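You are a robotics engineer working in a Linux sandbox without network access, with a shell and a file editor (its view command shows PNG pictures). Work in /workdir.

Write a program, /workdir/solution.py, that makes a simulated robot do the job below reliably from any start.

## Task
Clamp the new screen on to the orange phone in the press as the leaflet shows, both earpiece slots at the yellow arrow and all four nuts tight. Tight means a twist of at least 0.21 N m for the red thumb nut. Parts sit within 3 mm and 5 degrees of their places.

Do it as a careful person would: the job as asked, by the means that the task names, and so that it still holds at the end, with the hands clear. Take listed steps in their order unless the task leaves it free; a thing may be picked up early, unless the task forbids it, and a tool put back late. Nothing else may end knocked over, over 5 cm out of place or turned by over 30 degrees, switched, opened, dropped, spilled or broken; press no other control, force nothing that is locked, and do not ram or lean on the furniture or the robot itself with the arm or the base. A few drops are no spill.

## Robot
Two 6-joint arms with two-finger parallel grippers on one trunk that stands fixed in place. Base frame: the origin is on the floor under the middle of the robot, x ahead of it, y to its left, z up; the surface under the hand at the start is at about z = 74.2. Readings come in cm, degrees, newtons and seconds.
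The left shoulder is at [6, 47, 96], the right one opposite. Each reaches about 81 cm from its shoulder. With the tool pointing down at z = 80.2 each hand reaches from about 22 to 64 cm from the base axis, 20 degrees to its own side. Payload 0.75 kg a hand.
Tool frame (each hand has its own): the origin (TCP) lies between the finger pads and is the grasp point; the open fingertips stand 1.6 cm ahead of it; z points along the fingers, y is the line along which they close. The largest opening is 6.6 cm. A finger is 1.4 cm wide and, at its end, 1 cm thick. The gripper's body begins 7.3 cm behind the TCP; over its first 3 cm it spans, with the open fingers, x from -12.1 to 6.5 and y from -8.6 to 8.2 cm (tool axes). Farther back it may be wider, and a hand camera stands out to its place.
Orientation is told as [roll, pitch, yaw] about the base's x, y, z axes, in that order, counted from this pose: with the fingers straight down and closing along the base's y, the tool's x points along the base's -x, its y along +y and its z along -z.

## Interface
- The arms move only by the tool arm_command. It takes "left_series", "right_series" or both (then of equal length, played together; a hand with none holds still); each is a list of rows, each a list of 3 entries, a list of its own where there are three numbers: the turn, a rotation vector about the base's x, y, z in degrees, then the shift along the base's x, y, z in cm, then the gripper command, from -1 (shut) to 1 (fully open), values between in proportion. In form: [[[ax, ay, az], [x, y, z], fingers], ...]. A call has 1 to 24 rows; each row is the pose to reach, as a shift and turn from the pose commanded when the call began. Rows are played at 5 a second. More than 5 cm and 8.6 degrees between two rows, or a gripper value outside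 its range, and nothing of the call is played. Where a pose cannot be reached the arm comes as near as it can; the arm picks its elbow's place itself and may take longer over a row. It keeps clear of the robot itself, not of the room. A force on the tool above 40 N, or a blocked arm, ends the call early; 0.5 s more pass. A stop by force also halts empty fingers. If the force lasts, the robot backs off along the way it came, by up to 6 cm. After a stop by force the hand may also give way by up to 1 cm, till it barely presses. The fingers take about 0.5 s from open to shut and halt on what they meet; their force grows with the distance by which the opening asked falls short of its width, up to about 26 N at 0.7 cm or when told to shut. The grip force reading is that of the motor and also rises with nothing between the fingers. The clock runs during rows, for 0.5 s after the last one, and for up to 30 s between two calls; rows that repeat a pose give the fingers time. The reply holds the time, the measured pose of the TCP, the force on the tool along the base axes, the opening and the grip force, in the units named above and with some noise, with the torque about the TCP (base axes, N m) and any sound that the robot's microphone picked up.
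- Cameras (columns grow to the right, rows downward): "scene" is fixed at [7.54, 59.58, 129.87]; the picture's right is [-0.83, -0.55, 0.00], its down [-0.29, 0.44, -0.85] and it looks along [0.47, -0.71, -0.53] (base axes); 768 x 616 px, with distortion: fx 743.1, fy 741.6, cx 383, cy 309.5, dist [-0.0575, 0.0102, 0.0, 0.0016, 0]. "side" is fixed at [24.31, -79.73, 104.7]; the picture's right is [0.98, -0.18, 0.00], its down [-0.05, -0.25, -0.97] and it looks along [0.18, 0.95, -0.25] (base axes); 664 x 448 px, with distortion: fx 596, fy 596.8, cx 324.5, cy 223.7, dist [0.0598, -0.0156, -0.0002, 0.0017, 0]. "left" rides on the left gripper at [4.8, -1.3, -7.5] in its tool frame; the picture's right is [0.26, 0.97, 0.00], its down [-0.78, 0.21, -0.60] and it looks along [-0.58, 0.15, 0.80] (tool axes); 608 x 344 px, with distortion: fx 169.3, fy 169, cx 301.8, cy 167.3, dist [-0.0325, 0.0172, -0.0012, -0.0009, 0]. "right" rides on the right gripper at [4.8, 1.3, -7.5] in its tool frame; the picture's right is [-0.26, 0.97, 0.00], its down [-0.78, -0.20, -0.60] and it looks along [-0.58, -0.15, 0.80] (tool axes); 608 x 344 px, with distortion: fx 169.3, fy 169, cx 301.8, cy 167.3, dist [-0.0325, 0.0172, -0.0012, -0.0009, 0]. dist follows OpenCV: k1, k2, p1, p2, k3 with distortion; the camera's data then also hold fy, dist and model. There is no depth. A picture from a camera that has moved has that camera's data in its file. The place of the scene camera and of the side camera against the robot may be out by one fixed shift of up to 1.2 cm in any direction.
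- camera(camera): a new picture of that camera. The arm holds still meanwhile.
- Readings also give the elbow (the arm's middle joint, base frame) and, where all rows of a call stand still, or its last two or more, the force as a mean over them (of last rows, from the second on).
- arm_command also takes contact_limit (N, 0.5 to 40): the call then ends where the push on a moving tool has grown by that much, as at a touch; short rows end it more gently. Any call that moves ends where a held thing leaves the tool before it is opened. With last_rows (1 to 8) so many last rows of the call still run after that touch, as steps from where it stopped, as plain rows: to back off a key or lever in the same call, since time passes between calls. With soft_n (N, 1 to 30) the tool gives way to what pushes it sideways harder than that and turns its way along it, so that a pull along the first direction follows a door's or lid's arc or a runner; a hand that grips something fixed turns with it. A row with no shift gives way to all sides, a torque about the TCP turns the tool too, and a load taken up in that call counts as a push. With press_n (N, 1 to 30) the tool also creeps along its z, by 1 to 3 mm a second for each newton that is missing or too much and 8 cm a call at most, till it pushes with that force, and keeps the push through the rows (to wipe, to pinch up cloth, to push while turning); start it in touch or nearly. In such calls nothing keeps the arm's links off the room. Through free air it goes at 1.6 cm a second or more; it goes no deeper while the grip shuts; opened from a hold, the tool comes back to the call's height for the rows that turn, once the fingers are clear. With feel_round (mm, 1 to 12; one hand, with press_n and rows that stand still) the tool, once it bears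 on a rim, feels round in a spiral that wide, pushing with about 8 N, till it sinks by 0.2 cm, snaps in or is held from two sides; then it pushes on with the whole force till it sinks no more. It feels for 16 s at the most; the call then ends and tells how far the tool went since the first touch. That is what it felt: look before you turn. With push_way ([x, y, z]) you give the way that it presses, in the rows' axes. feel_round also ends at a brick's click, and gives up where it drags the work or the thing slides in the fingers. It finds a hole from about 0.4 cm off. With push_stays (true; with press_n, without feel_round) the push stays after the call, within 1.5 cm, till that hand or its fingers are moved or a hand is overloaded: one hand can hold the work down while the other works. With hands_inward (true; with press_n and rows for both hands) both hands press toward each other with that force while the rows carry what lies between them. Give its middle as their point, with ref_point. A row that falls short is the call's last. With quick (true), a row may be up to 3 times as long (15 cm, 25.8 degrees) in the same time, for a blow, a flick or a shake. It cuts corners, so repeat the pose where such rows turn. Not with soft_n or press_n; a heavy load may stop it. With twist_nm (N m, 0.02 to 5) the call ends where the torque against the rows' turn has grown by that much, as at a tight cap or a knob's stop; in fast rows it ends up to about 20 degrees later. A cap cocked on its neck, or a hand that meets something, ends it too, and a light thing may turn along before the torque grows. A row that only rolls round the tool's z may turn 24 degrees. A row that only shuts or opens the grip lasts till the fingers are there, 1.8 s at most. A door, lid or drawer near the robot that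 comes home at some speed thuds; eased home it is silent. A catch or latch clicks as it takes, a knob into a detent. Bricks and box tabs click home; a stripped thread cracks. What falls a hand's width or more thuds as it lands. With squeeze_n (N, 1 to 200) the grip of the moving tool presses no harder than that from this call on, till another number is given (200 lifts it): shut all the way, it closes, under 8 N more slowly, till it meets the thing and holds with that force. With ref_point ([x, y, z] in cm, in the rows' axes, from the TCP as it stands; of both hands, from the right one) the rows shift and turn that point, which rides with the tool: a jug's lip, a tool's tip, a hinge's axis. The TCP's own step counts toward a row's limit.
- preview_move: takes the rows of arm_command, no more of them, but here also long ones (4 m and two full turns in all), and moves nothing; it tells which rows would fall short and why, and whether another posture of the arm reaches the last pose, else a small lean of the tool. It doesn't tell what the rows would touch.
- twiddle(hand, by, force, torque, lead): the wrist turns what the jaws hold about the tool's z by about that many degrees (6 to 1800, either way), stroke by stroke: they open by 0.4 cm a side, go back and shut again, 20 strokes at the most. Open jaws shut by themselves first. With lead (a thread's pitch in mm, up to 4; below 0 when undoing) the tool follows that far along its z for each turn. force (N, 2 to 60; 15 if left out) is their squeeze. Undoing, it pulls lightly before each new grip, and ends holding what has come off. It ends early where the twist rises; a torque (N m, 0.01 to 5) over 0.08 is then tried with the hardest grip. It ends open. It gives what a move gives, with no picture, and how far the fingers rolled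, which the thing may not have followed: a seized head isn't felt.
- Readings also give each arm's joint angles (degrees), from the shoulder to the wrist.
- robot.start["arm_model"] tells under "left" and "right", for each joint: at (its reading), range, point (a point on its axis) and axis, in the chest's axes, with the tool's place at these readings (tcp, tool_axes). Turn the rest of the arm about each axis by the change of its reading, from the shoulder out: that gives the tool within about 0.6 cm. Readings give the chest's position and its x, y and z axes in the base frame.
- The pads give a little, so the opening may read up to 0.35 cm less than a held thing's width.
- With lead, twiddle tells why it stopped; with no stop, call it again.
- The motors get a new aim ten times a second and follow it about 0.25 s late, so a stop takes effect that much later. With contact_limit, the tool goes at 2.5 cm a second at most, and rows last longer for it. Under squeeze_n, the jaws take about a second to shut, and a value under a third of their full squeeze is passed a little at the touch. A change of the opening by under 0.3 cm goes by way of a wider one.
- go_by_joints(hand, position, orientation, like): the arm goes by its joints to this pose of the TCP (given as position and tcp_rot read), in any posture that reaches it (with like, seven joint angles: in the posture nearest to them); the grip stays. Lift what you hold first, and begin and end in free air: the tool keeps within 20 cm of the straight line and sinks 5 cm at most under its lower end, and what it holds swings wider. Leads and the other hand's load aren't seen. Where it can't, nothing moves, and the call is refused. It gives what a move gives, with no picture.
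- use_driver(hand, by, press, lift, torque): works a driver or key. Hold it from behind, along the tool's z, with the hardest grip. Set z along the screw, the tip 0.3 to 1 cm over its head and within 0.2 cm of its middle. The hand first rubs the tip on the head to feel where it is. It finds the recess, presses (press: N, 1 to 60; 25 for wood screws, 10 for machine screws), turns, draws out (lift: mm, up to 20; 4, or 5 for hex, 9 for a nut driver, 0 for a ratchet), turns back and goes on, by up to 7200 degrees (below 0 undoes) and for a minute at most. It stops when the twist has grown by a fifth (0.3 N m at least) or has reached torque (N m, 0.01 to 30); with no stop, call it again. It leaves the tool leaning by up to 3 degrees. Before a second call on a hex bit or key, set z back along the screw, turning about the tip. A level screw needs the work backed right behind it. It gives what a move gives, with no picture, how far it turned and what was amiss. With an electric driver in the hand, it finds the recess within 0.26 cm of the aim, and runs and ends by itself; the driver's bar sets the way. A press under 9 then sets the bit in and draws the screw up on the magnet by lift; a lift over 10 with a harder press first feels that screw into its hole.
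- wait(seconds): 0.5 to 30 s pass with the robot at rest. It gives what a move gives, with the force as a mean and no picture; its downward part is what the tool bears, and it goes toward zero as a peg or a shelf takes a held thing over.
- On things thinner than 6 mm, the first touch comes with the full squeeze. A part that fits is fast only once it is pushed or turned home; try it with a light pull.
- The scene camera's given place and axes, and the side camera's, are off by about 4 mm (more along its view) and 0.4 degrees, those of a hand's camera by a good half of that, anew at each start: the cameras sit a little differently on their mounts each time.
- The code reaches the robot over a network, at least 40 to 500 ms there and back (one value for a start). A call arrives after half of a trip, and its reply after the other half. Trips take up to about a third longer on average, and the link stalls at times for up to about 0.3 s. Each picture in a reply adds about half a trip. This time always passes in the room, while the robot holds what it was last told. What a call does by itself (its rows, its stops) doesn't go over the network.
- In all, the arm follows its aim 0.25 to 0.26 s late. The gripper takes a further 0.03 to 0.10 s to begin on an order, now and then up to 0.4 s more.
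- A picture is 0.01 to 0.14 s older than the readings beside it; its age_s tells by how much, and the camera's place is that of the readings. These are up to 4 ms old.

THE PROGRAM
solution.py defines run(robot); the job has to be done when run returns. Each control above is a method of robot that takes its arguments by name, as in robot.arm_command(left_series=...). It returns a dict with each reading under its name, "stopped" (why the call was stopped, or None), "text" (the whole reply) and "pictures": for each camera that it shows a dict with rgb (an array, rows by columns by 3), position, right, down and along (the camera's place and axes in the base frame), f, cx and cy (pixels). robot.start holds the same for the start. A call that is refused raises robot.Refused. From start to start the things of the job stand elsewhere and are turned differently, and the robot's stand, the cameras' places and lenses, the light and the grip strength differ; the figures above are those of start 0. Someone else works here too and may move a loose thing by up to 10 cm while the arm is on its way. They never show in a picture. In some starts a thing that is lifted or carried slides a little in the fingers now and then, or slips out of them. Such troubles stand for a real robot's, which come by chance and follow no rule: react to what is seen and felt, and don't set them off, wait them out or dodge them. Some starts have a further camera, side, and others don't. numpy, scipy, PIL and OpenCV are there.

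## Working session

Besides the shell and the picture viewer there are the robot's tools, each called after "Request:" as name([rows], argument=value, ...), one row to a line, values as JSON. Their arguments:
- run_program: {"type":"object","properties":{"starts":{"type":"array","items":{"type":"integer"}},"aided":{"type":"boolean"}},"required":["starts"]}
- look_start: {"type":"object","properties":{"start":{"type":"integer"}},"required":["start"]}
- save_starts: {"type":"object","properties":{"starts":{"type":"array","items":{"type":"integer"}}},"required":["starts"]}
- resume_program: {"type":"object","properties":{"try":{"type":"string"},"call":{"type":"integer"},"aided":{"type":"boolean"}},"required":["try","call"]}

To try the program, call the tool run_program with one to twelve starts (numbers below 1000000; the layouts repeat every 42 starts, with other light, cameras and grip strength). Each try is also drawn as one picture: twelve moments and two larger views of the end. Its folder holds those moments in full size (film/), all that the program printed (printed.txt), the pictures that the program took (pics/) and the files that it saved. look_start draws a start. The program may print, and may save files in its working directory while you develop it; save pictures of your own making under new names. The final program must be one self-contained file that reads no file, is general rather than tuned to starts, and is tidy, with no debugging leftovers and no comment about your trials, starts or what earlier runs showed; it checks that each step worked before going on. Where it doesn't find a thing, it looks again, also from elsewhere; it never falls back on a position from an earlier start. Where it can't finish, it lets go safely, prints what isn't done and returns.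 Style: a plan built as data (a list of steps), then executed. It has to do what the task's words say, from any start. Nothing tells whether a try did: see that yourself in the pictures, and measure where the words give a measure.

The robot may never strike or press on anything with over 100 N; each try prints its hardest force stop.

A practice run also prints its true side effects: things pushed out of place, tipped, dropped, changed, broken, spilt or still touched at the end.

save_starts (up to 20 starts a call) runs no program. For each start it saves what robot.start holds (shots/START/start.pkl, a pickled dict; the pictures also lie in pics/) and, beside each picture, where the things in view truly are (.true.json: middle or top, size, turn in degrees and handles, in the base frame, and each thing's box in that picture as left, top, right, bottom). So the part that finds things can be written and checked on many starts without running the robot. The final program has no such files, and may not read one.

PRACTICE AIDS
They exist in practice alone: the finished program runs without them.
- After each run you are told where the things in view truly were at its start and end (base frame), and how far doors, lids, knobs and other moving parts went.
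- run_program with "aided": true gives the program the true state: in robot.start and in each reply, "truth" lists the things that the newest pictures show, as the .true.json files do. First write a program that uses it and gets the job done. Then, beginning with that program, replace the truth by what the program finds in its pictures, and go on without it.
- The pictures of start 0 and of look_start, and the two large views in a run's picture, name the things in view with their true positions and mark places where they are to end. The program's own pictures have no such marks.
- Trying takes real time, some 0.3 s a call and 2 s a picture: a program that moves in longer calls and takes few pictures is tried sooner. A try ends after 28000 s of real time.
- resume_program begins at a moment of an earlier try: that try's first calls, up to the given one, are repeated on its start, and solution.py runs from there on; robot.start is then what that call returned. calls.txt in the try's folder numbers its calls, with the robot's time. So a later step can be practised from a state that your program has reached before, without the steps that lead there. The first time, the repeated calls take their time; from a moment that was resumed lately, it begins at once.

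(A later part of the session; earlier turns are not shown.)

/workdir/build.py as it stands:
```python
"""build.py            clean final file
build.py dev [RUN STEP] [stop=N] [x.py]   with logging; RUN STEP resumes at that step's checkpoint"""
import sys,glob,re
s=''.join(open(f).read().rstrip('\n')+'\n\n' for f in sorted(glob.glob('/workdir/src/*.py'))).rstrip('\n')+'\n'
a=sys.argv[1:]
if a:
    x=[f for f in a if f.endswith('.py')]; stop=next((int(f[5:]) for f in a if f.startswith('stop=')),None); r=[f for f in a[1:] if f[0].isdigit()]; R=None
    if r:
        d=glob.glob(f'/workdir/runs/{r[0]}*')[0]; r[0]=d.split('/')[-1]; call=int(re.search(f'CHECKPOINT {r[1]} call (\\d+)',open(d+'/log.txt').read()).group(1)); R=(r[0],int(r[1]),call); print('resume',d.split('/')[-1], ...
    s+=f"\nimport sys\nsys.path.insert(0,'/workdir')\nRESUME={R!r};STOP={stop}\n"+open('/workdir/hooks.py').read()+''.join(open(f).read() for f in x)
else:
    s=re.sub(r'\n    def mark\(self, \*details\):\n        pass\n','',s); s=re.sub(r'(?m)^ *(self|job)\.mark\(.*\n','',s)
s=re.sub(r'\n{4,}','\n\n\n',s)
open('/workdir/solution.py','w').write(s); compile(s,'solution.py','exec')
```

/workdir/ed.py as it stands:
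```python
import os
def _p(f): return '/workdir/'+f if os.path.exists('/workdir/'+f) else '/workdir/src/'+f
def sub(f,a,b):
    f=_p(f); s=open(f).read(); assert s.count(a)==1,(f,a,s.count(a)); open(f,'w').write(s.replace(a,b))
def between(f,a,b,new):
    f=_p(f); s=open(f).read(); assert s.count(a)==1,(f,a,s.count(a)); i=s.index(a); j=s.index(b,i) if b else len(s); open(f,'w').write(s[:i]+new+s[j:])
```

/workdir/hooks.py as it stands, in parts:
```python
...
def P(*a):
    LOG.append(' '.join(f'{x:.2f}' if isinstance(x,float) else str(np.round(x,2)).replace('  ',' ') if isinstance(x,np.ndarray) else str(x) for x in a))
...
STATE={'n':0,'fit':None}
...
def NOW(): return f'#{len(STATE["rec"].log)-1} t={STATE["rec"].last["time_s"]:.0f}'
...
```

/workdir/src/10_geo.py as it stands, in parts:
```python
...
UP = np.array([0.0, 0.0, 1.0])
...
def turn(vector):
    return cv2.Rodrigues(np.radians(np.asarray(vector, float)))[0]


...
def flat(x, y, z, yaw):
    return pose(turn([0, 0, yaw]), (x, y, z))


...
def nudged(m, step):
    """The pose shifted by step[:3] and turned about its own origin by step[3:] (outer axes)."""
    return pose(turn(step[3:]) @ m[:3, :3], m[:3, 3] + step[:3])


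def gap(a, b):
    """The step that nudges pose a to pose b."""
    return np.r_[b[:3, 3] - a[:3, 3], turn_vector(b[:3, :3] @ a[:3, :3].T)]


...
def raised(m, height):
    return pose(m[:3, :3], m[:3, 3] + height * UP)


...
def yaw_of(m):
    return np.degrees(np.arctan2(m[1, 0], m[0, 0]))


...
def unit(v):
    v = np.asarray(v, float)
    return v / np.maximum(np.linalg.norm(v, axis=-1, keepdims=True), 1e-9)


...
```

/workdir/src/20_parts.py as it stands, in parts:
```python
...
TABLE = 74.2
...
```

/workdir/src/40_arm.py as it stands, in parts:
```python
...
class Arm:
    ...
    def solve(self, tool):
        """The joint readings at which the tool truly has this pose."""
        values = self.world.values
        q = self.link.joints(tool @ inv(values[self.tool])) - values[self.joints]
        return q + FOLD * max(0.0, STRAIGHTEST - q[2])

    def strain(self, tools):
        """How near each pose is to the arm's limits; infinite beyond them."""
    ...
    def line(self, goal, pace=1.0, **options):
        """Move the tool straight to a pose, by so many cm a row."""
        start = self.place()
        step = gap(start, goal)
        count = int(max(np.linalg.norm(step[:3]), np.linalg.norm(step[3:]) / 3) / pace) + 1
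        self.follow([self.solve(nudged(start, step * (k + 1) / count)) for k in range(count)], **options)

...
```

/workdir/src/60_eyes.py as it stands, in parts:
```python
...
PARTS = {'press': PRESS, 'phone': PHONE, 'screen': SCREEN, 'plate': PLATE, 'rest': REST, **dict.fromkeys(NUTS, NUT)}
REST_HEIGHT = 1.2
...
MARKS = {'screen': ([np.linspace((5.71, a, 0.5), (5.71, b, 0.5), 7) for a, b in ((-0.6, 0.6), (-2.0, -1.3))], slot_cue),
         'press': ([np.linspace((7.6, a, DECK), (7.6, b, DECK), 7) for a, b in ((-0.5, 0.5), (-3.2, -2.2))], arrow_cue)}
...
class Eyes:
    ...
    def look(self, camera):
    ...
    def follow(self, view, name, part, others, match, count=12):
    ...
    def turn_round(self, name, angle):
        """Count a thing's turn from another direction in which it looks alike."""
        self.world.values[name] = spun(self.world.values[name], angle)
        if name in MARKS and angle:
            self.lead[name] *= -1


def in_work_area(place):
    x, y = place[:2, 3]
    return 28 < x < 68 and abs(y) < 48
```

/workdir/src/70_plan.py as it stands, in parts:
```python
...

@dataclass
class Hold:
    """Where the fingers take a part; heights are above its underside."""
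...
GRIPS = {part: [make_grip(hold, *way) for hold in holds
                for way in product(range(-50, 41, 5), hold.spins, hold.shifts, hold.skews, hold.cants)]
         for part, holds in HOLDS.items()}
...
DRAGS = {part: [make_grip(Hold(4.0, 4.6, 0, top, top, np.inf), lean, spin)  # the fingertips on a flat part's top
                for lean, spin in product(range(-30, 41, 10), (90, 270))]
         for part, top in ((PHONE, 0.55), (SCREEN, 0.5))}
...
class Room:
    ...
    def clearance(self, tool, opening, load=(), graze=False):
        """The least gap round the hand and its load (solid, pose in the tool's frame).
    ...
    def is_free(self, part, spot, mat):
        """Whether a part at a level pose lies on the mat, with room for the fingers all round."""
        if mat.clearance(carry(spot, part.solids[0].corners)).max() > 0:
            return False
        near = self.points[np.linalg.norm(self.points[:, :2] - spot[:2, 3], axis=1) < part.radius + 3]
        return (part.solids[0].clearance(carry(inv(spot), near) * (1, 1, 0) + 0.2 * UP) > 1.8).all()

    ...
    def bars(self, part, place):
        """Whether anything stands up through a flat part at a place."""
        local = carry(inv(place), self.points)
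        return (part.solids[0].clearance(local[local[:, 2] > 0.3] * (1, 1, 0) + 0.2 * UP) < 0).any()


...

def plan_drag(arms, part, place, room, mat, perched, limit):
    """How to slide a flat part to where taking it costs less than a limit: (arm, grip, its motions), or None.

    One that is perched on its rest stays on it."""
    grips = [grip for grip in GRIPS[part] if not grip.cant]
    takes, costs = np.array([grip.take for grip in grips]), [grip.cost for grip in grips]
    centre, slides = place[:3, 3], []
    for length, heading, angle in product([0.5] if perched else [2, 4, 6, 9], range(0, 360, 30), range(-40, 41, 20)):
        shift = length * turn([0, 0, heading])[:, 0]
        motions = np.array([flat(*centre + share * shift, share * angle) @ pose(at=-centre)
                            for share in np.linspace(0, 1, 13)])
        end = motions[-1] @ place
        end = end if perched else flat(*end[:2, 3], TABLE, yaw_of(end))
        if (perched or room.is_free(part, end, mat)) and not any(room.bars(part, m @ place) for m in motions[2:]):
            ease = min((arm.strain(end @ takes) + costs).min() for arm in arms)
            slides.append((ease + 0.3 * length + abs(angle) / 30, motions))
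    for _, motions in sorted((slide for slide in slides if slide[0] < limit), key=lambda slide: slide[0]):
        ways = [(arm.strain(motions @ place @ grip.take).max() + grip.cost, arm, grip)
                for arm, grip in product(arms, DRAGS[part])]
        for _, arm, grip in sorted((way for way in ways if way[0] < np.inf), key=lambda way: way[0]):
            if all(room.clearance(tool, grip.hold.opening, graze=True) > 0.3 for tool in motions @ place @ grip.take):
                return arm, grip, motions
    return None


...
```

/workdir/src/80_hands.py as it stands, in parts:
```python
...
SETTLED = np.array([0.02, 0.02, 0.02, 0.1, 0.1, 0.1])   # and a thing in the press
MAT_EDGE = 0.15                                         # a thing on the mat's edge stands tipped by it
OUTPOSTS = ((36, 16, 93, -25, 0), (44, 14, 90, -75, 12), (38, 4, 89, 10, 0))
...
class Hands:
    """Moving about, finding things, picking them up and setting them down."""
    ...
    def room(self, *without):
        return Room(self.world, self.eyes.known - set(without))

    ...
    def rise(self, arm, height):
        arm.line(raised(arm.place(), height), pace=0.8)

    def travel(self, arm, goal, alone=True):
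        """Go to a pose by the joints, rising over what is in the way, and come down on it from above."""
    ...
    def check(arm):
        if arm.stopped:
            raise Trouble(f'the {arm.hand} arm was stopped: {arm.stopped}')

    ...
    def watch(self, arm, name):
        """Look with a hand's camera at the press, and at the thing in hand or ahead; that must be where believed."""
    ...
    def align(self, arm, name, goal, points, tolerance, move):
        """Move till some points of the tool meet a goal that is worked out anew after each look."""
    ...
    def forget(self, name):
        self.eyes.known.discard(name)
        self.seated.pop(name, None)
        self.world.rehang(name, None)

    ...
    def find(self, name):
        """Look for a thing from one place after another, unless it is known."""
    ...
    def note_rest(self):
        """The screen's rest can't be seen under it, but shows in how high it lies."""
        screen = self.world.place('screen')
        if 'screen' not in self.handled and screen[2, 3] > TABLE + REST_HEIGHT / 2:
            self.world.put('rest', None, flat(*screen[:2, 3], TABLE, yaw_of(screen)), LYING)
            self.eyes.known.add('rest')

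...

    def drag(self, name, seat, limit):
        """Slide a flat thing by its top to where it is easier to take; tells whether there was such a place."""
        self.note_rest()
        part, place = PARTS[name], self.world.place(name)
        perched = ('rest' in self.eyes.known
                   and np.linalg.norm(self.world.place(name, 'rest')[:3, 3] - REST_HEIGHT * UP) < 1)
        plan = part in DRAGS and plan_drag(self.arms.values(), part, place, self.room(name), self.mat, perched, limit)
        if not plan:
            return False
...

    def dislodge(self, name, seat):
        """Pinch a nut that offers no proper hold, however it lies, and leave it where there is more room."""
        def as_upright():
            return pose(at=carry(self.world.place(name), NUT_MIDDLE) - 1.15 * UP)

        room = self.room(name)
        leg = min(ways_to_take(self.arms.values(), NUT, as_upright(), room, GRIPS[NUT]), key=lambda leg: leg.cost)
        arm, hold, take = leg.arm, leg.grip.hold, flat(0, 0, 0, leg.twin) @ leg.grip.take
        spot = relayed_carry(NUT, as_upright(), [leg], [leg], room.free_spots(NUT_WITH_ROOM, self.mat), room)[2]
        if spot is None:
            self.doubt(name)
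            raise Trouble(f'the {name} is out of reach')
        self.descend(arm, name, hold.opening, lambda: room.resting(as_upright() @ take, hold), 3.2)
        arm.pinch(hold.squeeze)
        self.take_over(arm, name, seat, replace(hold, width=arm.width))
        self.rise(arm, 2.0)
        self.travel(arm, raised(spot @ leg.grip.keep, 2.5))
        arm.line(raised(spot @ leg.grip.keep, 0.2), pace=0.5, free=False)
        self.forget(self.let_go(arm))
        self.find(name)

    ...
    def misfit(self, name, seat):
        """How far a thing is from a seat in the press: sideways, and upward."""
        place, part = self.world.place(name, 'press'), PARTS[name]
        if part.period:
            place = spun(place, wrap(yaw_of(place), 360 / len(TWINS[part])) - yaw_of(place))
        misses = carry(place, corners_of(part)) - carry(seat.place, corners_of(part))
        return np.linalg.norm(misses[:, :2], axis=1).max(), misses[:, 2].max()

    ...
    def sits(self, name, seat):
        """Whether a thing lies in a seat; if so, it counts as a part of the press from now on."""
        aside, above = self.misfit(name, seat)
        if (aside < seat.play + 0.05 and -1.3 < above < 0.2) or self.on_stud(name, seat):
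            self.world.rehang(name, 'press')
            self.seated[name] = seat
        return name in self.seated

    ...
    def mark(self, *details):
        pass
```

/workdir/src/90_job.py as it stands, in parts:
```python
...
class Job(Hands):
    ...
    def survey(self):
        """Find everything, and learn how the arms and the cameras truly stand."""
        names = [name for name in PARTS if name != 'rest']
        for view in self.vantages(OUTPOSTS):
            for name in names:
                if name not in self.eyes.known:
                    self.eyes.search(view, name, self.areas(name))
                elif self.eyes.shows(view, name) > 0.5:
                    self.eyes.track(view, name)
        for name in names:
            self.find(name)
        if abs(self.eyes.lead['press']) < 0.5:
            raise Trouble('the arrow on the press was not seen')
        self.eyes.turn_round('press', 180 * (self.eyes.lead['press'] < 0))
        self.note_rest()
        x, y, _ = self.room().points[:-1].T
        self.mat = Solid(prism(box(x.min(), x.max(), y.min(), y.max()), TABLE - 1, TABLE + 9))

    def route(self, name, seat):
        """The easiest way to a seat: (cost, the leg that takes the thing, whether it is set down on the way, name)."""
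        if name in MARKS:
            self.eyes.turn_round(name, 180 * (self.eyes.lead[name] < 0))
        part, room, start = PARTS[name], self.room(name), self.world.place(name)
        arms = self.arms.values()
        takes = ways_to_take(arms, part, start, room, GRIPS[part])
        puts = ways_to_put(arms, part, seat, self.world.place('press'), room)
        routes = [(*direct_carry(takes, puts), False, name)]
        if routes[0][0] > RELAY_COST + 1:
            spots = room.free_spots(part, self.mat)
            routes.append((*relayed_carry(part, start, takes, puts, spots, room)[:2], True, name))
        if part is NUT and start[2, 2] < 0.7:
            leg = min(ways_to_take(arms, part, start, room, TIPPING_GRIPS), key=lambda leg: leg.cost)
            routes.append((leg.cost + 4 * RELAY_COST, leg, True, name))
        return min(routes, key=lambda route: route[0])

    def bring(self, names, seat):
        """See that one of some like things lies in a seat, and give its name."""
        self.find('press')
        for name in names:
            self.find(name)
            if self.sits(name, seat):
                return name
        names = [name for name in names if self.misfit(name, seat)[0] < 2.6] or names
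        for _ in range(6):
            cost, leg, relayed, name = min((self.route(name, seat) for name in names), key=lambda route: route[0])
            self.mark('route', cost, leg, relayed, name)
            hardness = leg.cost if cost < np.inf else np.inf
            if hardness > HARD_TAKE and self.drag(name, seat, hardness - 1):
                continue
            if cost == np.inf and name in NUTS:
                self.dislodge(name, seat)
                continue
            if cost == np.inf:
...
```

View /workdir/runs/043_start391/film.png

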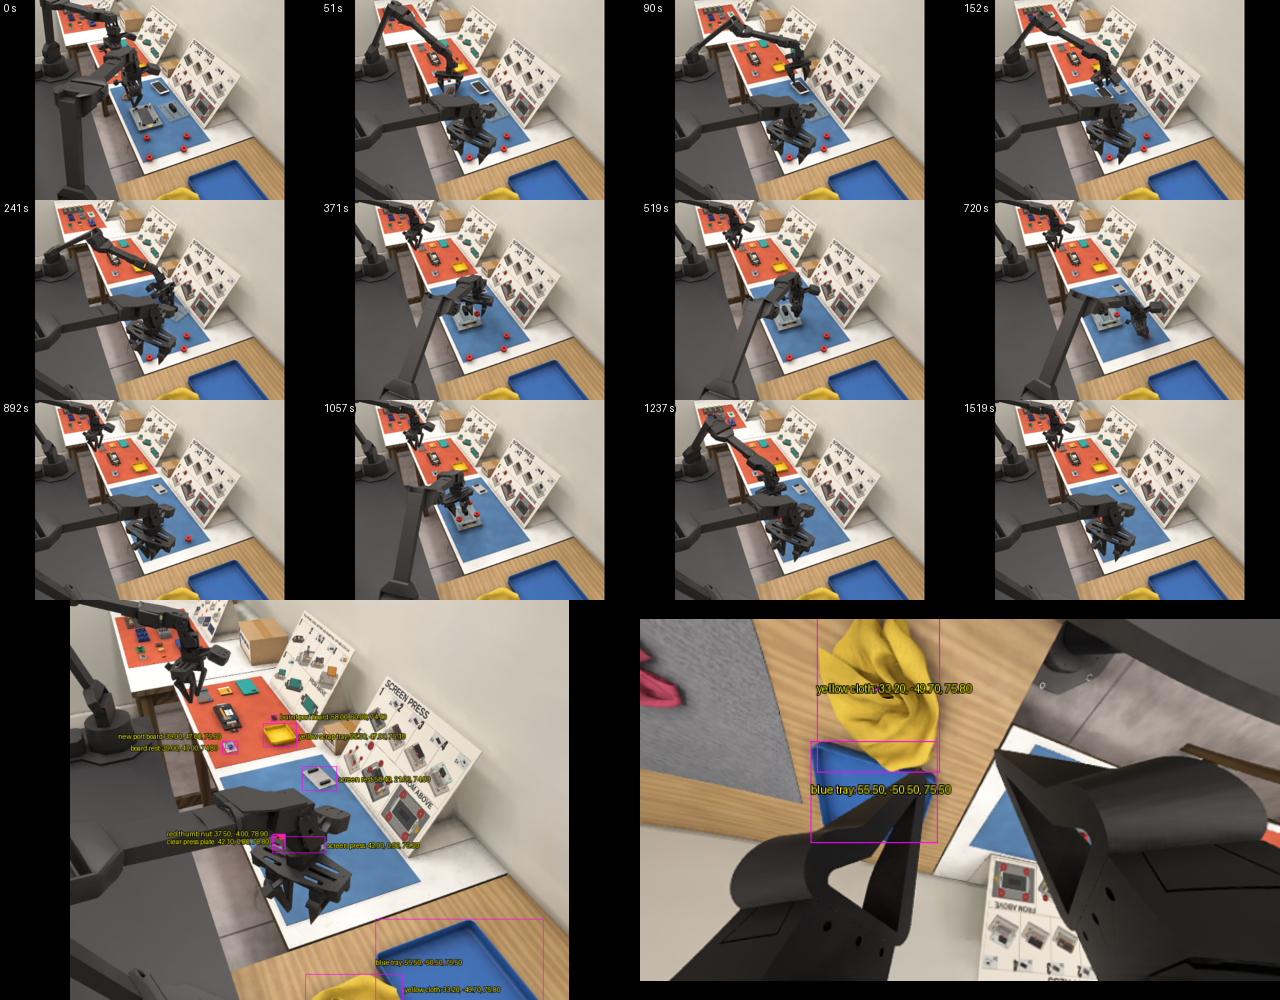

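```bash
cd /workdir && cat > e.py <<'E'
from ed import *
between('70_plan.py','def plan_drag(','@dataclass\nclass Stroke','''def course(place, step):
    """The poses on the way through a nudge."""
    return np.array([nudged(place, share * step) for share in np.linspace(0, 1, 13)])


def plan_slide(arms, part, places, room):
    """The easiest arm and grip to lead a flat part by its top through some poses, or None."""
    ways = [(arm.strain(places @ grip.take).max() + grip.cost, arm, grip) for arm, grip in product(arms, DRAGS[part])]
    for _, arm, grip in sorted((way for way in ways if way[0] < np.inf), key=lambda way: way[0]):
        if all(room.clearance(tool, grip.hold.opening, graze=True) > 0.3 for tool in places @ grip.take):
            return arm, grip
    return None


def plan_drag(arms, part, place, room, mat, perched, limit):
    """How to slide a flat part to where taking it costs less than a limit: (arm, grip, its nudge), or None.

    One that is perched on its rest stays on it."""
    grips = [grip for grip in GRIPS[part] if not grip.cant]
    takes, costs = np.array([grip.take for grip in grips]), [grip.cost for grip in grips]
    slides = []
    for length, heading, angle in product([0.5] if perched else [2, 4, 6, 9], range(0, 360, 30), range(-40, 41, 20)):
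        step = np.r_[length * turn([0, 0, heading])[:, 0], angle * UP]
        places = course(place, step)
        end = places[-1] if perched else flat(*places[-1][:2, 3], TABLE, yaw_of(places[-1]))
        if (perched or room.is_free(part, end, mat)) and not any(room.bars(part, on) for on in places[2:]):
            ease = min((arm.strain(end @ takes) + costs).min() for arm in arms)
            slides.append((ease + 0.3 * length + abs(angle) / 30, step))
    for _, step in sorted((slide for slide in slides if slide[0] < limit), key=lambda slide: slide[0]):
        way = plan_slide(arms, part, course(place, step), room)
        if way:
            return *way, step
    return None


''')
between('80_hands.py','    def drag(self','    def dislodge(','''    def slide(self, name, arm, grip, step):
        """Press the fingertips on a flat thing and give it a nudge, which is worked out after a close look."""
        def above(lift=1.5):
            return raised(self.world.place(name) @ grip.take, lift)

        arm.opening = grip.hold.opening
        self.travel(arm, above(4))
        self.watch(arm, name)
        self.align(arm, name, above, [(0, 0, 1.6)], 0.3, arm.line)
        arm.line(above(-0.8), pace=0.4, free=False)
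        self.check(arm)
        self.mark('touch', arm, name, above(0))
        places = course(self.world.place(name), step())
        arm.follow([arm.solve(raised(place @ grip.take, -0.8)) for place in places[1:]], free=False)
        self.mark('dragged', arm, name, places[-1] @ grip.take)
        self.forget(name)
        self.world.values[name] = places[-1]
        self.check(arm)
        self.rise(arm, 2)
        self.find(name)

    def drag(self, name, seat, limit):
        """Slide a flat thing by its top to where it is easier to take; tells whether there was such a place."""
        self.note_rest()
        part, place = PARTS[name], self.world.place(name)
        perched = ('rest' in self.eyes.known
                   and np.linalg.norm(self.world.place(name, 'rest')[:3, 3] - REST_HEIGHT * UP) < 1)
        plan = part in DRAGS and plan_drag(self.arms.values(), part, place, self.room(name), self.mat, perched, limit)
        if plan:
            arm, grip, step = plan
            self.handled[name] = seat
            self.slide(name, arm, grip, lambda: step)
        return bool(plan)

    def ease_in(self, name, seat):
        """Slide a flat thing that lies just off its seat into it; tells whether it then lies there."""
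        def step():
            rest = gap(self.world.place(name), self.world.place('press') @ seat.place) * (1, 1, 0, 0, 0, 1)
            return rest + np.r_[LAG * unit(rest[:3]), 0, 0, 0]

        for _ in range(4):
            self.eyes.face(name)
            aside, above = self.misfit(name, seat)
            if self.sits(name, seat) or aside > 4 or above > 1:
                break
            way = plan_slide(self.arms.values(), PARTS[name], course(self.world.place(name), step()), self.room(name))
            if not way:
                break
            self.slide(name, *way, step)
        self.eyes.face(name)
        return self.sits(name, seat)

''')
sub('80_hands.py',"MAT_EDGE = 0.15 ","LAG = 0.25                                              # how far a thing that is slid trails the hand\nMAT_EDGE = 0.15 ")
sub('60_eyes.py','''            self.lead[name] *= -1
''','''            self.lead[name] *= -1

    def face(self, name):
        """Count a thing's turn from the end where its mark has shown, if it has one."""
        self.turn_round(name, 180 * (self.lead.get(name, 0) < 0))
''')
sub('90_job.py',"        self.eyes.turn_round('press', 180 * (self.eyes.lead['press'] < 0))\n","        self.eyes.face('press')\n")
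sub('90_job.py',"""        if name in MARKS:
            self.eyes.turn_round(name, 180 * (self.eyes.lead[name] < 0))
""","        self.eyes.face(name)\n")
sub('90_job.py',"""            if self.sits(name, seat):
                return name
        names =""","""            if self.sits(name, seat):
                return name
            if name == 'screen' and self.ease_in(name, seat):  # fingers round it would take the phone too
                return name
        names =""")
E
python e.py && cat > x_off.py <<'E'
_lower=Hands.lower
def lower(s,arm,seat):
    if arm.holds=='screen' and not STATE.get('off'):
        STATE['off']=1; rng=np.random.default_rng(int(abs(STATE['start0']['left_position'][0])*100))
        dx=rng.choice([-1,1])*rng.uniform(0.3,1.3); dy=rng.uniform(-0.5,0.5); a=rng.uniform(-3,3)
        P('OFFSET',float(dx),float(dy),float(a)); print('offset',round(dx,2),round(dy,2),round(a,1))
        seat=replace(seat,place=seat.place@flat(dx,dy,0.25,a))
    return _lower(s,arm,seat)
Hands.lower=lower
_slide=Hands.slide
def slide(s,name,arm,grip,step):
    P(NOW(),'SLIDE',name,arm.hand,'lean',grip.lean,'from',gap(np.eye(4),s.world.place(name,'press')),'step',step())
    _slide(s,name,arm,grip,step); P(NOW(),'SLID to',gap(np.eye(4),s.world.place(name,'press')))
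Hands.slide=slide
E
python build.py dev stop=3 x_off.py && awk 'length>120' src/*.py
```

```text
(no output)
```

Request:
run_program(starts=[301,391,2,9,16,23])

```text
start 301: the program ran to its end; ended at 213 s after 125 calls; force stops 0; side effects: none; picture: runs/045_start301/film.png
truly, at the start (base frame, cm): screen press middle [41.2, 6.3, 76.5], turned -99.0 degrees; orange phone middle [41.9, 28.1, 74.6], turned -68.0 degrees; new phone screen middle [55.2, 20.2, 75.6], turned 89.0 degrees; clear press plate middle [56.3, 4.7, 76.0], turned 83.0 degrees; red thumb nut middle [41.2, -11.3, 75.0], turned -37.0 degrees; red thumb nut middle [37.2, -18.9, 75.0], turned 94.0 degrees; red thumb nut middle [48.4, -10.4, 75.0], turned 10.0 degrees; red thumb nut middle [53.2, -19.2, 75.0], turned -52.0 degrees; screen rest middle [55.2, 20.2, 74.8], turned -91.0 degrees
truly, at the end (base frame, cm): screen press middle [41.2, 6.3, 76.5], turned -99.0 degrees; orange phone middle [41.3, 6.3, 76.4], turned -99.0 degrees; new phone screen middle [41.3, 6.3, 76.8], turned -99.0 degrees; clear press plate middle [56.3, 4.7, 76.0], turned 83.0 degrees; red thumb nut middle [41.2, -11.3, 75.0], turned -37.0 degrees; red thumb nut middle [37.2, -18.9, 75.0], turned 94.0 degrees; red thumb nut middle [48.4, -10.4, 75.0], turned 10.0 degrees; red thumb nut middle [53.2, -19.2, 75.0], turned -52.0 degrees; screen rest middle [55.2, 20.2, 74.8], turned -91.0 degrees; yellow cloth middle [33.2, -49.7, 75.8]; press leaflet middle [74.1, 4.9, 87.3], turned -90.0 degrees; blue tray middle [55.5, -50.5, 75.5], turned -90.0 degrees; new port board middle [39.0, 47.0, 75.6], turned 0.0 degrees; board rest middle [39.0, 47.0, 74.8], turned -90.0 degrees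; yellow scrap tray middle [55.5, 47.0, 75.1], turned -90.0 degrees
offset 0.99 -0.01 -1.3
the screen does not lie in its place
Done.

start 391: the program ran to its end; ended at 392 s after 176 calls; force stops 0; side effects: none; picture: runs/045_start391/film.png
truly, at the start (base frame, cm): screen press middle [42.3, 0.9, 76.5], turned -91.0 degrees; orange phone middle [41.3, 23.4, 74.6], turned -122.0 degrees; new phone screen middle [58.4, 21.0, 75.6], turned 98.0 degrees; clear press plate middle [57.0, 0.5, 76.0], turned -85.0 degrees; red thumb nut middle [37.9, -12.8, 75.0], turned 107.0 degrees; red thumb nut middle [35.0, -23.9, 75.0], turned -52.0 degrees; red thumb nut middle [55.0, -18.7, 75.0], turned -122.0 degrees; red thumb nut middle [50.4, -24.9, 75.0], turned -14.0 degrees; screen rest middle [58.4, 21.0, 74.8], turned -82.0 degrees; new port board middle [39.0, 47.0, 75.6], turned 0.0 degrees; board rest middle [39.0, 47.0, 74.8], turned -90.0 degrees; yellow cloth middle [33.2, -49.7, 75.8]
truly, at the end (base frame, cm): screen press middle [42.3, 0.9, 76.5], turned -91.0 degrees; orange phone middle [42.3, 0.9, 76.4], turned -91.0 degrees; new phone screen middle [42.3, 0.9, 76.8], turned -91.0 degrees; clear press plate middle [57.0, 0.5, 76.0], turned -85.0 degrees; red thumb nut middle [37.9, -12.8, 75.0], turned 107.0 degrees; red thumb nut middle [35.0, -23.9, 75.0], turned -52.0 degrees; red thumb nut middle [55.0, -18.7, 75.0], turned -122.0 degrees; red thumb nut middle [50.4, -24.9, 75.0], turned -14.0 degrees; yellow cloth middle [33.2, -49.7, 75.8]; screen rest middle [58.4, 21.0, 74.8], turned -82.0 degrees; press leaflet middle [74.9, 4.0, 87.3], turned -90.0 degrees; blue tray middle [55.5, -50.5, 75.5], turned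 -90.0 degrees
offset -1.02 0.49 -0.9
the screen does not lie in its place
the screen lies the other way round
the screen is out of reach
the screen is out of reach
Done.

start 2: the program ran to its end; ended at 203 s after 106 calls; force stops 0; side effects: none; picture: runs/045_start2/film.png
truly, at the start (base frame, cm): screen press middle [38.7, -0.6, 76.5], turned -90.0 degrees; orange phone middle [39.9, 15.2, 74.6], turned 175.0 degrees; new phone screen middle [57.5, 17.3, 75.6], turned 67.0 degrees; clear press plate middle [55.5, -7.5, 76.0], turned -104.0 degrees; red thumb nut middle [34.5, -13.2, 75.0], turned -44.0 degrees; red thumb nut middle [41.0, -25.7, 75.0], turned 171.0 degrees; red thumb nut middle [44.5, -15.0, 75.0], turned 139.0 degrees; red thumb nut middle [50.6, -24.3, 75.0], turned 116.0 degrees; screen rest middle [57.5, 17.3, 74.8], turned -113.0 degrees; new port board middle [39.0, 42.0, 75.6], turned 0.0 degrees; board rest middle [39.0, 42.0, 74.8], turned -90.0 degrees
truly, at the end (base frame, cm): screen press middle [38.7, -0.6, 76.5], turned -90.0 degrees; orange phone middle [38.8, -0.5, 76.4], turned -90.0 degrees; new phone screen middle [38.8, -0.5, 76.8], turned -90.0 degrees; clear press plate middle [55.5, -7.5, 76.0], turned -104.0 degrees; red thumb nut middle [34.5, -13.2, 75.0], turned -44.0 degrees; red thumb nut middle [41.0, -25.7, 75.0], turned 171.0 degrees; red thumb nut middle [44.5, -15.0, 75.0], turned 139.0 degrees; red thumb nut middle [50.6, -24.3, 75.0], turned 116.0 degrees; screen rest middle [57.5, 17.3, 74.8], turned -113.0 degrees; new port board middle [39.0, 42.0, 75.6], turned 0.0 degrees; board rest middle [39.0, 42.0, 74.8], turned -90.0 degrees
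offset -0.4 -0.31 0.4
the screen does not lie in its place
the screen lies the other way round
the screen is out of reach
Done.

start 9: the program ran to its end; ended at 165 s after 79 calls; force stops 0; side effects: none; picture: runs/045_start9/film.png
truly, at the start (base frame, cm): screen press middle [42.1, 9.3, 76.5], turned 93.0 degrees; orange phone middle [45.1, 30.0, 74.6], turned -75.0 degrees; new phone screen middle [58.4, 29.9, 75.6], turned 99.0 degrees; clear press plate middle [57.5, 9.6, 76.0], turned -93.0 degrees; red thumb nut middle [34.9, -5.1, 75.0], turned -72.0 degrees; red thumb nut middle [35.9, -11.3, 75.0], turned -158.0 degrees; red thumb nut middle [54.9, -8.2, 75.0], turned 46.0 degrees; red thumb nut middle [53.5, -16.8, 75.0], turned -130.0 degrees; screen rest middle [58.4, 29.9, 74.8], turned -81.0 degrees; new port board middle [39.0, 52.0, 75.6], turned 0.0 degrees; board rest middle [39.0, 52.0, 74.8], turned -90.0 degrees; yellow scrap tray middle [55.5, 52.0, 75.1], turned -90.0 degrees; press leaflet middle [74.9, 9.0, 87.3], turned -90.0 degrees; screen carton middle [75.0, 40.0, 77.0], turned -88.0 degrees
truly, at the end (base frame, cm): screen press middle [42.1, 9.3, 76.5], turned 93.0 degrees; orange phone middle [42.1, 9.3, 76.4], turned 93.0 degrees; new phone screen middle [42.2, 9.2, 76.8], turned 93.0 degrees; clear press plate middle [57.5, 9.6, 76.0], turned -93.0 degrees; red thumb nut middle [34.9, -5.1, 75.0], turned -72.0 degrees; red thumb nut middle [35.9, -11.3, 75.0], turned -158.0 degrees; red thumb nut middle [54.9, -8.2, 75.0], turned 46.0 degrees; red thumb nut middle [53.5, -16.8, 75.0], turned -130.0 degrees; screen rest middle [58.4, 29.9, 74.8], turned -81.0 degrees; new port board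 middle [39.0, 52.0, 75.6], turned 0.0 degrees; board rest middle [39.0, 52.0, 74.8], turned -90.0 degrees; yellow scrap tray middle [55.5, 52.0, 75.1], turned -90.0 degrees; press leaflet middle [74.9, 9.0, 87.3], turned -90.0 degrees; screen carton middle [75.0, 40.0, 77.0], turned -88.0 degrees
offset 0.93 0.17 -0.2
the left arm was stopped: stopped in row 3 (left hand): the 
the screen is out of reach
Done.

start 16: the program ran to its end; ended at 186 s after 91 calls; force stops 0; side effects: none; picture: runs/045_start16/film.png
truly, at the start (base frame, cm): screen press middle [41.4, 3.9, 76.5], turned -86.0 degrees; orange phone middle [37.8, 26.1, 74.6], turned -89.0 degrees; new phone screen middle [51.7, 25.1, 75.6], turned 53.0 degrees; clear press plate middle [56.1, -3.9, 76.0], turned -92.0 degrees; red thumb nut middle [44.6, -10.9, 75.0], turned -47.0 degrees; red thumb nut middle [42.6, -21.3, 75.0], turned -100.0 degrees; red thumb nut middle [36.5, -14.9, 75.0], turned 46.0 degrees; red thumb nut middle [51.8, -18.1, 75.0], turned -135.0 degrees; screen rest middle [51.7, 25.1, 74.8], turned -127.0 degrees; new port board middle [39.0, 47.0, 75.6], turned 0.0 degrees
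truly, at the end (base frame, cm): screen press middle [41.4, 3.9, 76.5], turned -86.0 degrees; orange phone middle [41.4, 3.8, 76.4], turned -86.0 degrees; new phone screen middle [41.4, 3.8, 76.8], turned -86.0 degrees; clear press plate middle [56.1, -3.9, 76.0], turned -92.0 degrees; red thumb nut middle [44.6, -10.9, 75.0], turned -47.0 degrees; red thumb nut middle [42.6, -21.3, 75.0], turned -100.0 degrees; red thumb nut middle [36.5, -14.9, 75.0], turned 46.0 degrees; red thumb nut middle [51.8, -18.1, 75.0], turned -135.0 degrees; yellow cloth middle [33.2, -49.7, 75.8]; screen rest middle [51.7, 25.1, 74.8], turned -127.0 degrees; press leaflet middle [74.9, 4.0, 87.3], turned -90.0 degrees; blue tray middle [55.5, -50.5, 75.5], turned -90.0 degrees; new port board middle [39.0, 47.0, 75.6], turned 0.0 degrees; board rest middle [39.0, 47.0, 74.8], turned -90.0 degrees
offset -0.42 -0.19 -0.6
the left arm was stopped: stopped in row 16 (left hand): the
Done.

start 23: the program ran to its end; ended at 158 s after 94 calls; force stops 0; side effects: none; picture: runs/045_start23/film.png
truly, at the start (base frame, cm): screen press middle [36.8, 1.1, 76.5], turned -89.0 degrees; orange phone middle [42.5, 24.6, 74.6], turned -100.0 degrees; new phone screen middle [56.9, 23.1, 75.6], turned 100.0 degrees; clear press plate middle [53.6, 2.4, 76.0], turned -158.0 degrees; red thumb nut middle [38.5, -11.8, 75.0], turned -98.0 degrees; red thumb nut middle [45.4, -18.6, 75.0], turned -28.0 degrees; red thumb nut middle [46.3, -13.1, 75.0], turned -147.0 degrees; red thumb nut middle [54.5, -12.4, 75.0], turned 38.0 degrees; screen rest middle [56.9, 23.1, 74.8], turned -80.0 degrees; yellow cloth middle [33.2, -49.7, 75.8]; new port board middle [39.0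, 47.0, 75.6], turned 0.0 degrees
truly, at the end (base frame, cm): screen press middle [36.8, 1.1, 76.5], turned -89.0 degrees; orange phone middle [36.8, 1.2, 76.4], turned -89.0 degrees; new phone screen middle [36.8, 1.2, 76.8], turned -89.0 degrees; clear press plate middle [53.6, 2.4, 76.0], turned -158.0 degrees; red thumb nut middle [38.5, -11.8, 75.0], turned -98.0 degrees; red thumb nut middle [45.4, -18.6, 75.0], turned -28.0 degrees; red thumb nut middle [46.3, -13.1, 75.0], turned -147.0 degrees; red thumb nut middle [54.5, -12.4, 75.0], turned 38.0 degrees; yellow cloth middle [33.2, -49.7, 75.8]; screen rest middle [56.9, 23.1, 74.8], turned -80.0 degrees; blue tray middle [55.5, -50.5, 75.5], turned -90.0 degrees; press leaflet middle [74.9, 4.0, 87.3], turned -90.0 degrees
offset 1.03 -0.44 -2.9
the screen does not lie in its place
Done.
```

```bash
cd /workdir; for s in 301 391 2 9 16 23; do echo "== $s"; d=runs/045_start$s; sed -n '/OFFSET/,$p' $d/log.txt | grep -v '  v.* ok ' | grep -v "^  align" | sed 's/  */ /g' | cut -c1-175; done
```

```text
== 301
OFFSET 0.99 -0.01 -1.29
#74 t=138 hover screen miss [-0.18 -0.04 0.29 0.14 0.09 -0.02] w 5.70 Fz 2.20 tips [-0.15 -0.14] in press [ 1.06 -0.18 3.07 -0.12 0.13 -1.31]
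#76 t=139 seated screen miss [-0.22 0.13 0.05 0.31 0.2 -0.21] w 5.72 Fz 6.70 tips [-0.16 -0.14] in press [ 0.89 -0.25 2.84 -0.24 0.28 -1.5 ]
#79 t=143 hover screen miss [-0.05 -0.05 0.6 -0.04 -0.18 0.09] w 5.72 Fz 1.80 tips [-0.16 -0.15] in press [ 1.04 -0.04 3.39 0.18 -0.01 -1.2 ]
#81 t=145 seated screen miss [-0.09 0.11 0.03 0.18 0.06 -0.48] w 5.73 Fz 7.20 tips [-0.15 -0.14] in press [ 0.9 -0.12 2.82 -0.09 0.17 -1.77]
#84 t=149 left screen miss [0. 0. 0. 0. 0. 0.] w 6.59 Fz -7.30 tips [3.69 3.69] in press [ 0.9 -0.06 2.48 -0.73 -1.53 -1.44]
#84 t=149 TROUBLE lay the screen on the phone : the screen does not lie in its place
#86 t=152 SLIDE screen left lean 0 from [ 0.9 -0.06 2.48 -0.73 -1.53 -1.44] step [ 0.25 1.13 -0. 0. 0. 1.45]
#93 t=162 touch screen miss [ 0.1 -0.14 0.05 -0.5 -0.2 0.21] w 4.62 Fz 17.50 tips [0.53 0.56] z 2.54 tilt 1.6
#94 t=165 dragged screen miss [-0.12 -0.91 0.07 -0.9 -0.86 -0.54] w 4.60 Fz 2.60 tips [0.54 0.6 ] z 2.54 tilt 1.6
#97 t=169 SLID to [ 0.61 0.02 2.51 -2.25 1.46 179.38]
#97 t=169 SLIDE screen left lean 0 from [ 0.61 0.02 2.51 -0.93 -1.44 -0.6 ] step [ 0.11 0.85 -0. 0. 0. 0.61]
#102 t=177 touch screen miss [-0.04 -0.11 0.07 -0.23 -0.09 -0.08] w 4.58 Fz 13.70 tips [0.56 0.57] z 2.55 tilt 1.5
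#103 t=180 dragged screen miss [-0.14 -0.8 0.1 -0.82 -0.71 -0.74] w 4.56 Fz 0.30 tips [0.56 0.62] z 2.55 tilt 1.5
#106 t=184 SLID to [ 0.4 0.05 2.53 -2.49 1.83 179.72]
#106 t=184 SLIDE screen left lean 0 from [ 0.4 0.05 2.53 -1.17 -1.59 -0.26] step [ 0.02 0.66 -0. 0. 0. 0.26]
#112 t=192 touch screen miss [ 0.06 -0.28 0.03 -0.12 -0.18 0.07] w 4.57 Fz 16.00 tips [0.52 0.53] z 2.56 tilt 1.5
#113 t=195 dragged screen miss [-0.06 -0.73 0.05 -0.7 -0.71 -0.7 ] w 4.57 Fz 1.90 tips [0.52 0.56] z 2.56 tilt 1.5
#116 t=199 SLID to [ 0.36 0.02 2.52 3.01 -1.87 -179.61]
#116 t=199 SLIDE screen left lean 0 from [ 0.36 0.02 2.52 -1.19 -1.92 0.36] step [ 0.06 0.6 -0. 0. 0. -0.35]
#121 t=206 touch screen miss [-0.06 -0.19 0.09 -0.36 -0.14 -0.03] w 4.62 Fz 13.50 tips [0.57 0.59] z 2.55 tilt 1.8
#122 t=210 dragged screen miss [-0.15 -0.64 0.11 -0.72 -0.59 -0.51] w 4.57 Fz -1.00 tips [0.58 0.62] z 2.55 tilt 1.8
#125 t=213 SLID to [ -0.07 0.04 2.39 -0.78 1.61 179.92]
CHECKPOINT end call 125
== 391
OFFSET -1.02 0.49 -0.89
#85 t=164 hover screen miss [ 0.03 -0.02 0.5 -0.05 -0.19 -0.08] w 5.71 Fz 2.80 tips [0.05 0.06] in press [-0.99 0.53 3.15 0.19 -0.05 -0.97]
#87 t=165 seated screen miss [ 0.06 -0.12 -0.06 0.12 -0.25 0.27] w 5.71 Fz 5.90 tips [0.04 0.05] in press [-0.9 0.56 2.59 0.25 0.13 -0.63]
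#90 t=169 left screen miss [0. 0. 0. 0. 0. 0.] w 6.60 Fz -6.80 tips [3.55 3.56] in press [-0.9 0.52 2.58 -0.19 0.1 -0.95]
#90 t=169 TROUBLE lay the screen on the phone : the screen does not lie in its place
#92 t=172 SLIDE screen left lean 10 from [-0.9 0.52 2.58 -0.19 0.1 -0.95] step [-0.68 -1.1 -0. 0. 0. 0.95]
#99 t=190 touch screen miss [ 0.08 -0.27 0.11 -0.86 -0.52 -0.11] w 4.65 Fz 13.50 tips [0.64 0.57] z 2.61 tilt 0.2
#100 t=194 dragged screen miss [ 0.92 0.54 0.05 -0.1 -0.87 0.03] w 4.69 Fz 11.30 tips [0.55 0.54] z 2.61 tilt 0.2
#103 t=198 SLID to [ -0.51 0.82 2.59 -1.18 -1.39 179.56]
#103 t=198 route screen [43.59 1.07 76.82] yaw 88 cost 2.80 relay left lean 10 skew [0. 0. 0.] w 5.75
#107 t=215 TROUBLE lay the screen on the phone : the screen lies the other way round
#109 t=218 SLIDE screen left lean 10 from [-0.46 0.8 2.6 0.46 -0.07 -0.42] step [-1.03 -0.56 -0. 0. 0. 0.42]
#116 t=236 touch screen miss [ 0.39 -0.05 0.07 -0.62 -0.62 0.37] w 4.64 Fz 13.10 tips [0.59 0.54] z 2.63 tilt 0.7
#117 t=240 dragged screen miss [ 0.39 -0.22 0.03 -0.9 -0.5 -0.18] w 4.61 Fz -1.50 tips [0.57 0.5 ] z 2.63 tilt 0.7
#120 t=243 SLID to [ -0.02 0.85 2.53 0.2 4.4 -179.24]
#120 t=243 route screen [43.63 0.56 76.76] yaw 89 cost inf left lean -50 skew [ 0. 0. -8.] w 5.75
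#120 t=243 TROUBLE lay the screen on the phone : the screen is out of reach
#127 t=264 SLIDE screen left lean 10 from [ 0.04 0.83 2.55 2.47 -0.37 0.58] step [-1.07 0.08 -0. 0. 0. -0.57]
#134 t=284 touch screen miss [ 0.07 -0.12 0.06 -0.4 -0.73 -0.09] w 4.68 Fz 16.00 tips [0.57 0.53] z 2.54 tilt 2.7
#135 t=288 dragged screen miss [ 0.72 0.09 0.11 -0.81 -1.29 0.08] w 4.57 Fz 1.10 tips [0.65 0.58] z 2.54 tilt 2.7
#138 t=292 SLID to [ -0.08 0.39 2.49 0.76 4.83 -179.58]
#138 t=292 route screen [43.19 0.66 76.71] yaw 89 cost inf left lean -50 skew [ 0. 0. -8.] w 5.75
#138 t=292 TROUBLE lay the screen on the phone : the screen is out of reach
#145 t=312 SLIDE screen left lean 10 from [-0.16 0.42 2.41 2.24 -0.29 0.25] step [-0.66 -0.24 -0. 0. 0. -0.25]
#152 t=332 touch screen miss [ 0.13 -0.21 0.08 -0.32 -0.6 0.21] w 4.63 Fz 13.00 tips [0.58 0.56] z 2.51 tilt 2.7
#153 t=336 dragged screen miss [ 0.66 -0.06 0.12 -0.93 -0.75 0.03] w 4.60 Fz 0.20 tips [0.65 0.58] z 2.51 tilt 2.7
#163 t=360 SLID to [ -0.25 0.39 2.26 0.31 3.45 -179.87]
#163 t=360 SLIDE screen left lean 10 from [-0.25 0.39 2.26 2.2 -0.2 0.09] step [-0.61 -0.37 0. 0. 0. -0.09]
#170 t=380 touch screen miss [ 0.1 -0.18 0.08 -0.26 -0.61 -0.2 ] w 4.62 Fz 12.20 tips [0.58 0.56] z 2.51 tilt 2.6
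#171 t=383 dragged screen miss [ 0.64 -0.09 0.14 -0.73 -0.5 -0.12] w 4.60 Fz 0.00 tips [0.66 0.6 ] z 2.51 tilt 2.6
#176 t=392 SLID to [ 0.02 0.02 2.4 -1.33 -2.55 179.93]
CHECKPOINT end call 176
== 2
OFFSET -0.40 -0.31 0.44
#64 t=114 hover screen miss [ 0.02 0.05 0.08 -0.01 0.33 -0.07] w 5.68 Fz 4.50 tips [-0.29 0.13] in press [-0.44 -0.3 3.03 -0.33 -0.01 0.37]
#66 t=115 seated screen miss [-0.04 -0. 0.01 0.25 0.07 0.38] w 5.68 Fz 7.10 tips [-0.29 0.13] in press [-0.4 -0.35 2.97 -0.07 0.25 0.82]
#69 t=118 left screen miss [0. 0. 0. 0. 0. 0.] w 6.58 Fz -7.20 tips [3.75 4.12] in press [-0.39 -0.15 2.5 -0.46 0.8 0.92]
#69 t=118 TROUBLE lay the screen on the phone : the screen does not lie in its place
#71 t=121 SLIDE screen right lean 10 from [-0.39 -0.15 2.5 -0.46 0.8 0.92] step [ 0.24 -0.62 -0. 0. 0. -0.92]
#78 t=137 touch screen miss [ 0.21 0.06 0. 0.32 -0.74 -0.15] w 4.58 Fz 10.60 tips [0.48 0.5 ] z 2.53 tilt 0.9
#79 t=140 dragged screen miss [ 0.4 0.14 0.03 0.88 -1.01 -0.28] w 4.59 Fz -1.90 tips [0.49 0.56] z 2.53 tilt 0.9
#82 t=144 SLID to [ -0.21 0.04 2.53 -1.92 1.5 -179.15]
#82 t=144 route screen [39.42 0.31 76.73] yaw 91 cost 1.32 left lean 5 skew [0. 0. 0.] w 5.75
#86 t=158 TROUBLE lay the screen on the phone : the screen lies the other way round
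#88 t=161 SLIDE screen right lean 10 from [-0.28 -0.01 2.52 0.42 0.88 0.82] step [ 0.02 -0.53 -0. 0. 0. -0.82]
#95 t=176 touch screen miss [ 0.36 0.14 -0. 0.34 -0.5 -0.17] w 4.61 Fz 12.20 tips [0.47 0.5 ] z 2.54 tilt 1.3
#96 t=180 dragged screen miss [ 0.4 0.31 -0.05 0.62 -1.07 0.39] w 4.59 Fz -1.70 tips [0.41 0.46] z 2.54 tilt 1.3
#99 t=184 SLID to [ -0.01 0.06 2.43 0.01 -1.11 180. ]
#99 t=184 route screen [39.48 0.11 76.64] yaw 90 cost inf left lean -50 skew [ 0. 0. -8.] w 5.75
#99 t=184 TROUBLE lay the screen on the phone : the screen is out of reach
CHECKPOINT end call 106
== 9
OFFSET 0.93 0.17 -0.24
#60 t=123 TROUBLE lay the screen on the phone : the left arm was stopped: stopped in row 3 (left hand): the held thing left the tool; the commanded pose is now the measured on
#64 t=129 SLIDE screen left lean 0 from [ 1.06 0.79 2.66 -0.06 0.02 -0.11] step [ 1.01 -1.2 -0. 0. 0. 0.11]
#69 t=141 touch screen miss [ 0.25 -0.12 0.01 -0.77 -0.49 0.08] w 4.67 Fz 16.40 tips [0.48 0.54] z 2.66 tilt 0.6
#70 t=144 dragged screen miss [-0.01 0.11 -0.23 0.03 -0.36 0.26] w 4.68 Fz 9.80 tips [0.28 0.28] z 2.66 tilt 0.6
#73 t=148 SLID to [-0.04 -0.04 2.39 0.87 0.42 -0.07]
#73 t=148 route screen [42.27 9.23 76.63] yaw -87 cost inf left lean -50 skew [ 0. 0. -8.] w 5.75
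#73 t=148 TROUBLE lay the screen on the phone : the screen is out of reach
CHECKPOINT end call 79
== 16
OFFSET -0.42 -0.19 -0.55
#58 t=120 TROUBLE lay the screen on the phone : the left arm was stopped: stopped in row 16 (left hand): the held thing left the tool; the commanded pose is now the measured o
#62 t=125 route screen [52.94 20.17 75.05] yaw 86 cost 1.96 left lean 0 skew [0. 0. 0.] w 5.75
#73 t=151 down screen miss [-0.12 -0.02 0.06 0.09 -0.05 0.11] w 6.57 Fz 5.00 tips [-0.25 0.21] z 0.88 tilt 15.0
#76 t=156 lifted screen miss [ 0.02 -0.01 0.08 0.07 -0.37 0.05] w 5.71 Fz -6.60 tips [-0.29 0.15] z 2.58 tilt 15.3
#86 t=179 hover screen miss [-0.06 0.03 0.14 -0.03 0.08 -0.12] w 5.71 Fz 2.10 tips [-0.28 0.15] in press [-0.03 -0.05 3.07 -0.08 -0.02 -0.12]
#88 t=181 seated screen miss [-0.02 -0.11 -0.03 0.07 0.05 0. ] w 5.71 Fz 4.50 tips [-0.28 0.15] in press [ 0.11 -0.03 2.91 -0.05 0.07 0. ]
#91 t=185 left screen miss [0. 0. 0. 0. 0. 0.] w 6.59 Fz -6.10 tips [3.55 4.05] in press [ 0.01 0.04 2.4 -0.28 -0.08 -0.24]
CHECKPOINT end call 91
== 23
OFFSET 1.03 -0.44 -2.91
#68 t=121 hover screen miss [ 0. 0.09 0.33 0.19 -0.01 -0.01] w 5.72 Fz 3.20 tips [-0.09 -0.06] in press [ 0.94 -0.44 3.08 0.01 0.19 -2.91]
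#70 t=122 seated screen miss [ 0.08 0.04 -0.04 0.24 0.24 0.72] w 5.72 Fz 7.50 tips [-0.09 -0.05] in press [ 0.98 -0.37 2.7 -0.24 0.24 -2.19]
#73 t=126 left screen miss [0. 0. 0. 0. 0. 0.] w 6.61 Fz -6.50 tips [3.45 3.52] in press [ 0.99 -0.14 2.49 -0.24 -1.46 -1.68]
#73 t=126 TROUBLE lay the screen on the phone : the screen does not lie in its place
#75 t=128 SLIDE screen left lean 0 from [ 0.99 -0.14 2.49 -0.24 -1.46 -1.68] step [ 0.15 1.25 -0. 0. 0. 1.69]
#81 t=137 touch screen miss [ 0.06 -0.14 0.01 -0.14 0.17 0.51] w 4.54 Fz 14.60 tips [0.5 0.51] z 2.55 tilt 1.6
#82 t=140 dragged screen miss [-0.07 -0.58 0.06 -0.51 -0.5 -0.39] w 4.55 Fz 0.20 tips [0.55 0.59] z 2.55 tilt 1.6
#85 t=144 SLID to [ 0.59 0.09 2.58 2.57 -1.58 -179.46]
#85 t=144 SLIDE screen left lean 0 from [ 0.59 0.09 2.58 -1.01 -1.64 0.51] step [-0.14 0.83 -0. 0. 0. -0.51]
#90 t=151 touch screen miss [-0.01 -0.12 0.02 -0.43 -0.34 -0.09] w 4.66 Fz 13.30 tips [0.49 0.53] z 2.58 tilt 1.9
#91 t=154 dragged screen miss [-0.03 -0.51 0.06 -0.7 -0.4 -0.16] w 4.54 Fz -0.80 tips [0.53 0.59] z 2.58 tilt 1.9
#94 t=158 SLID to [ -0.09 -0.07 2.43 -0.26 1.6 179.84]
CHECKPOINT end call 94
```

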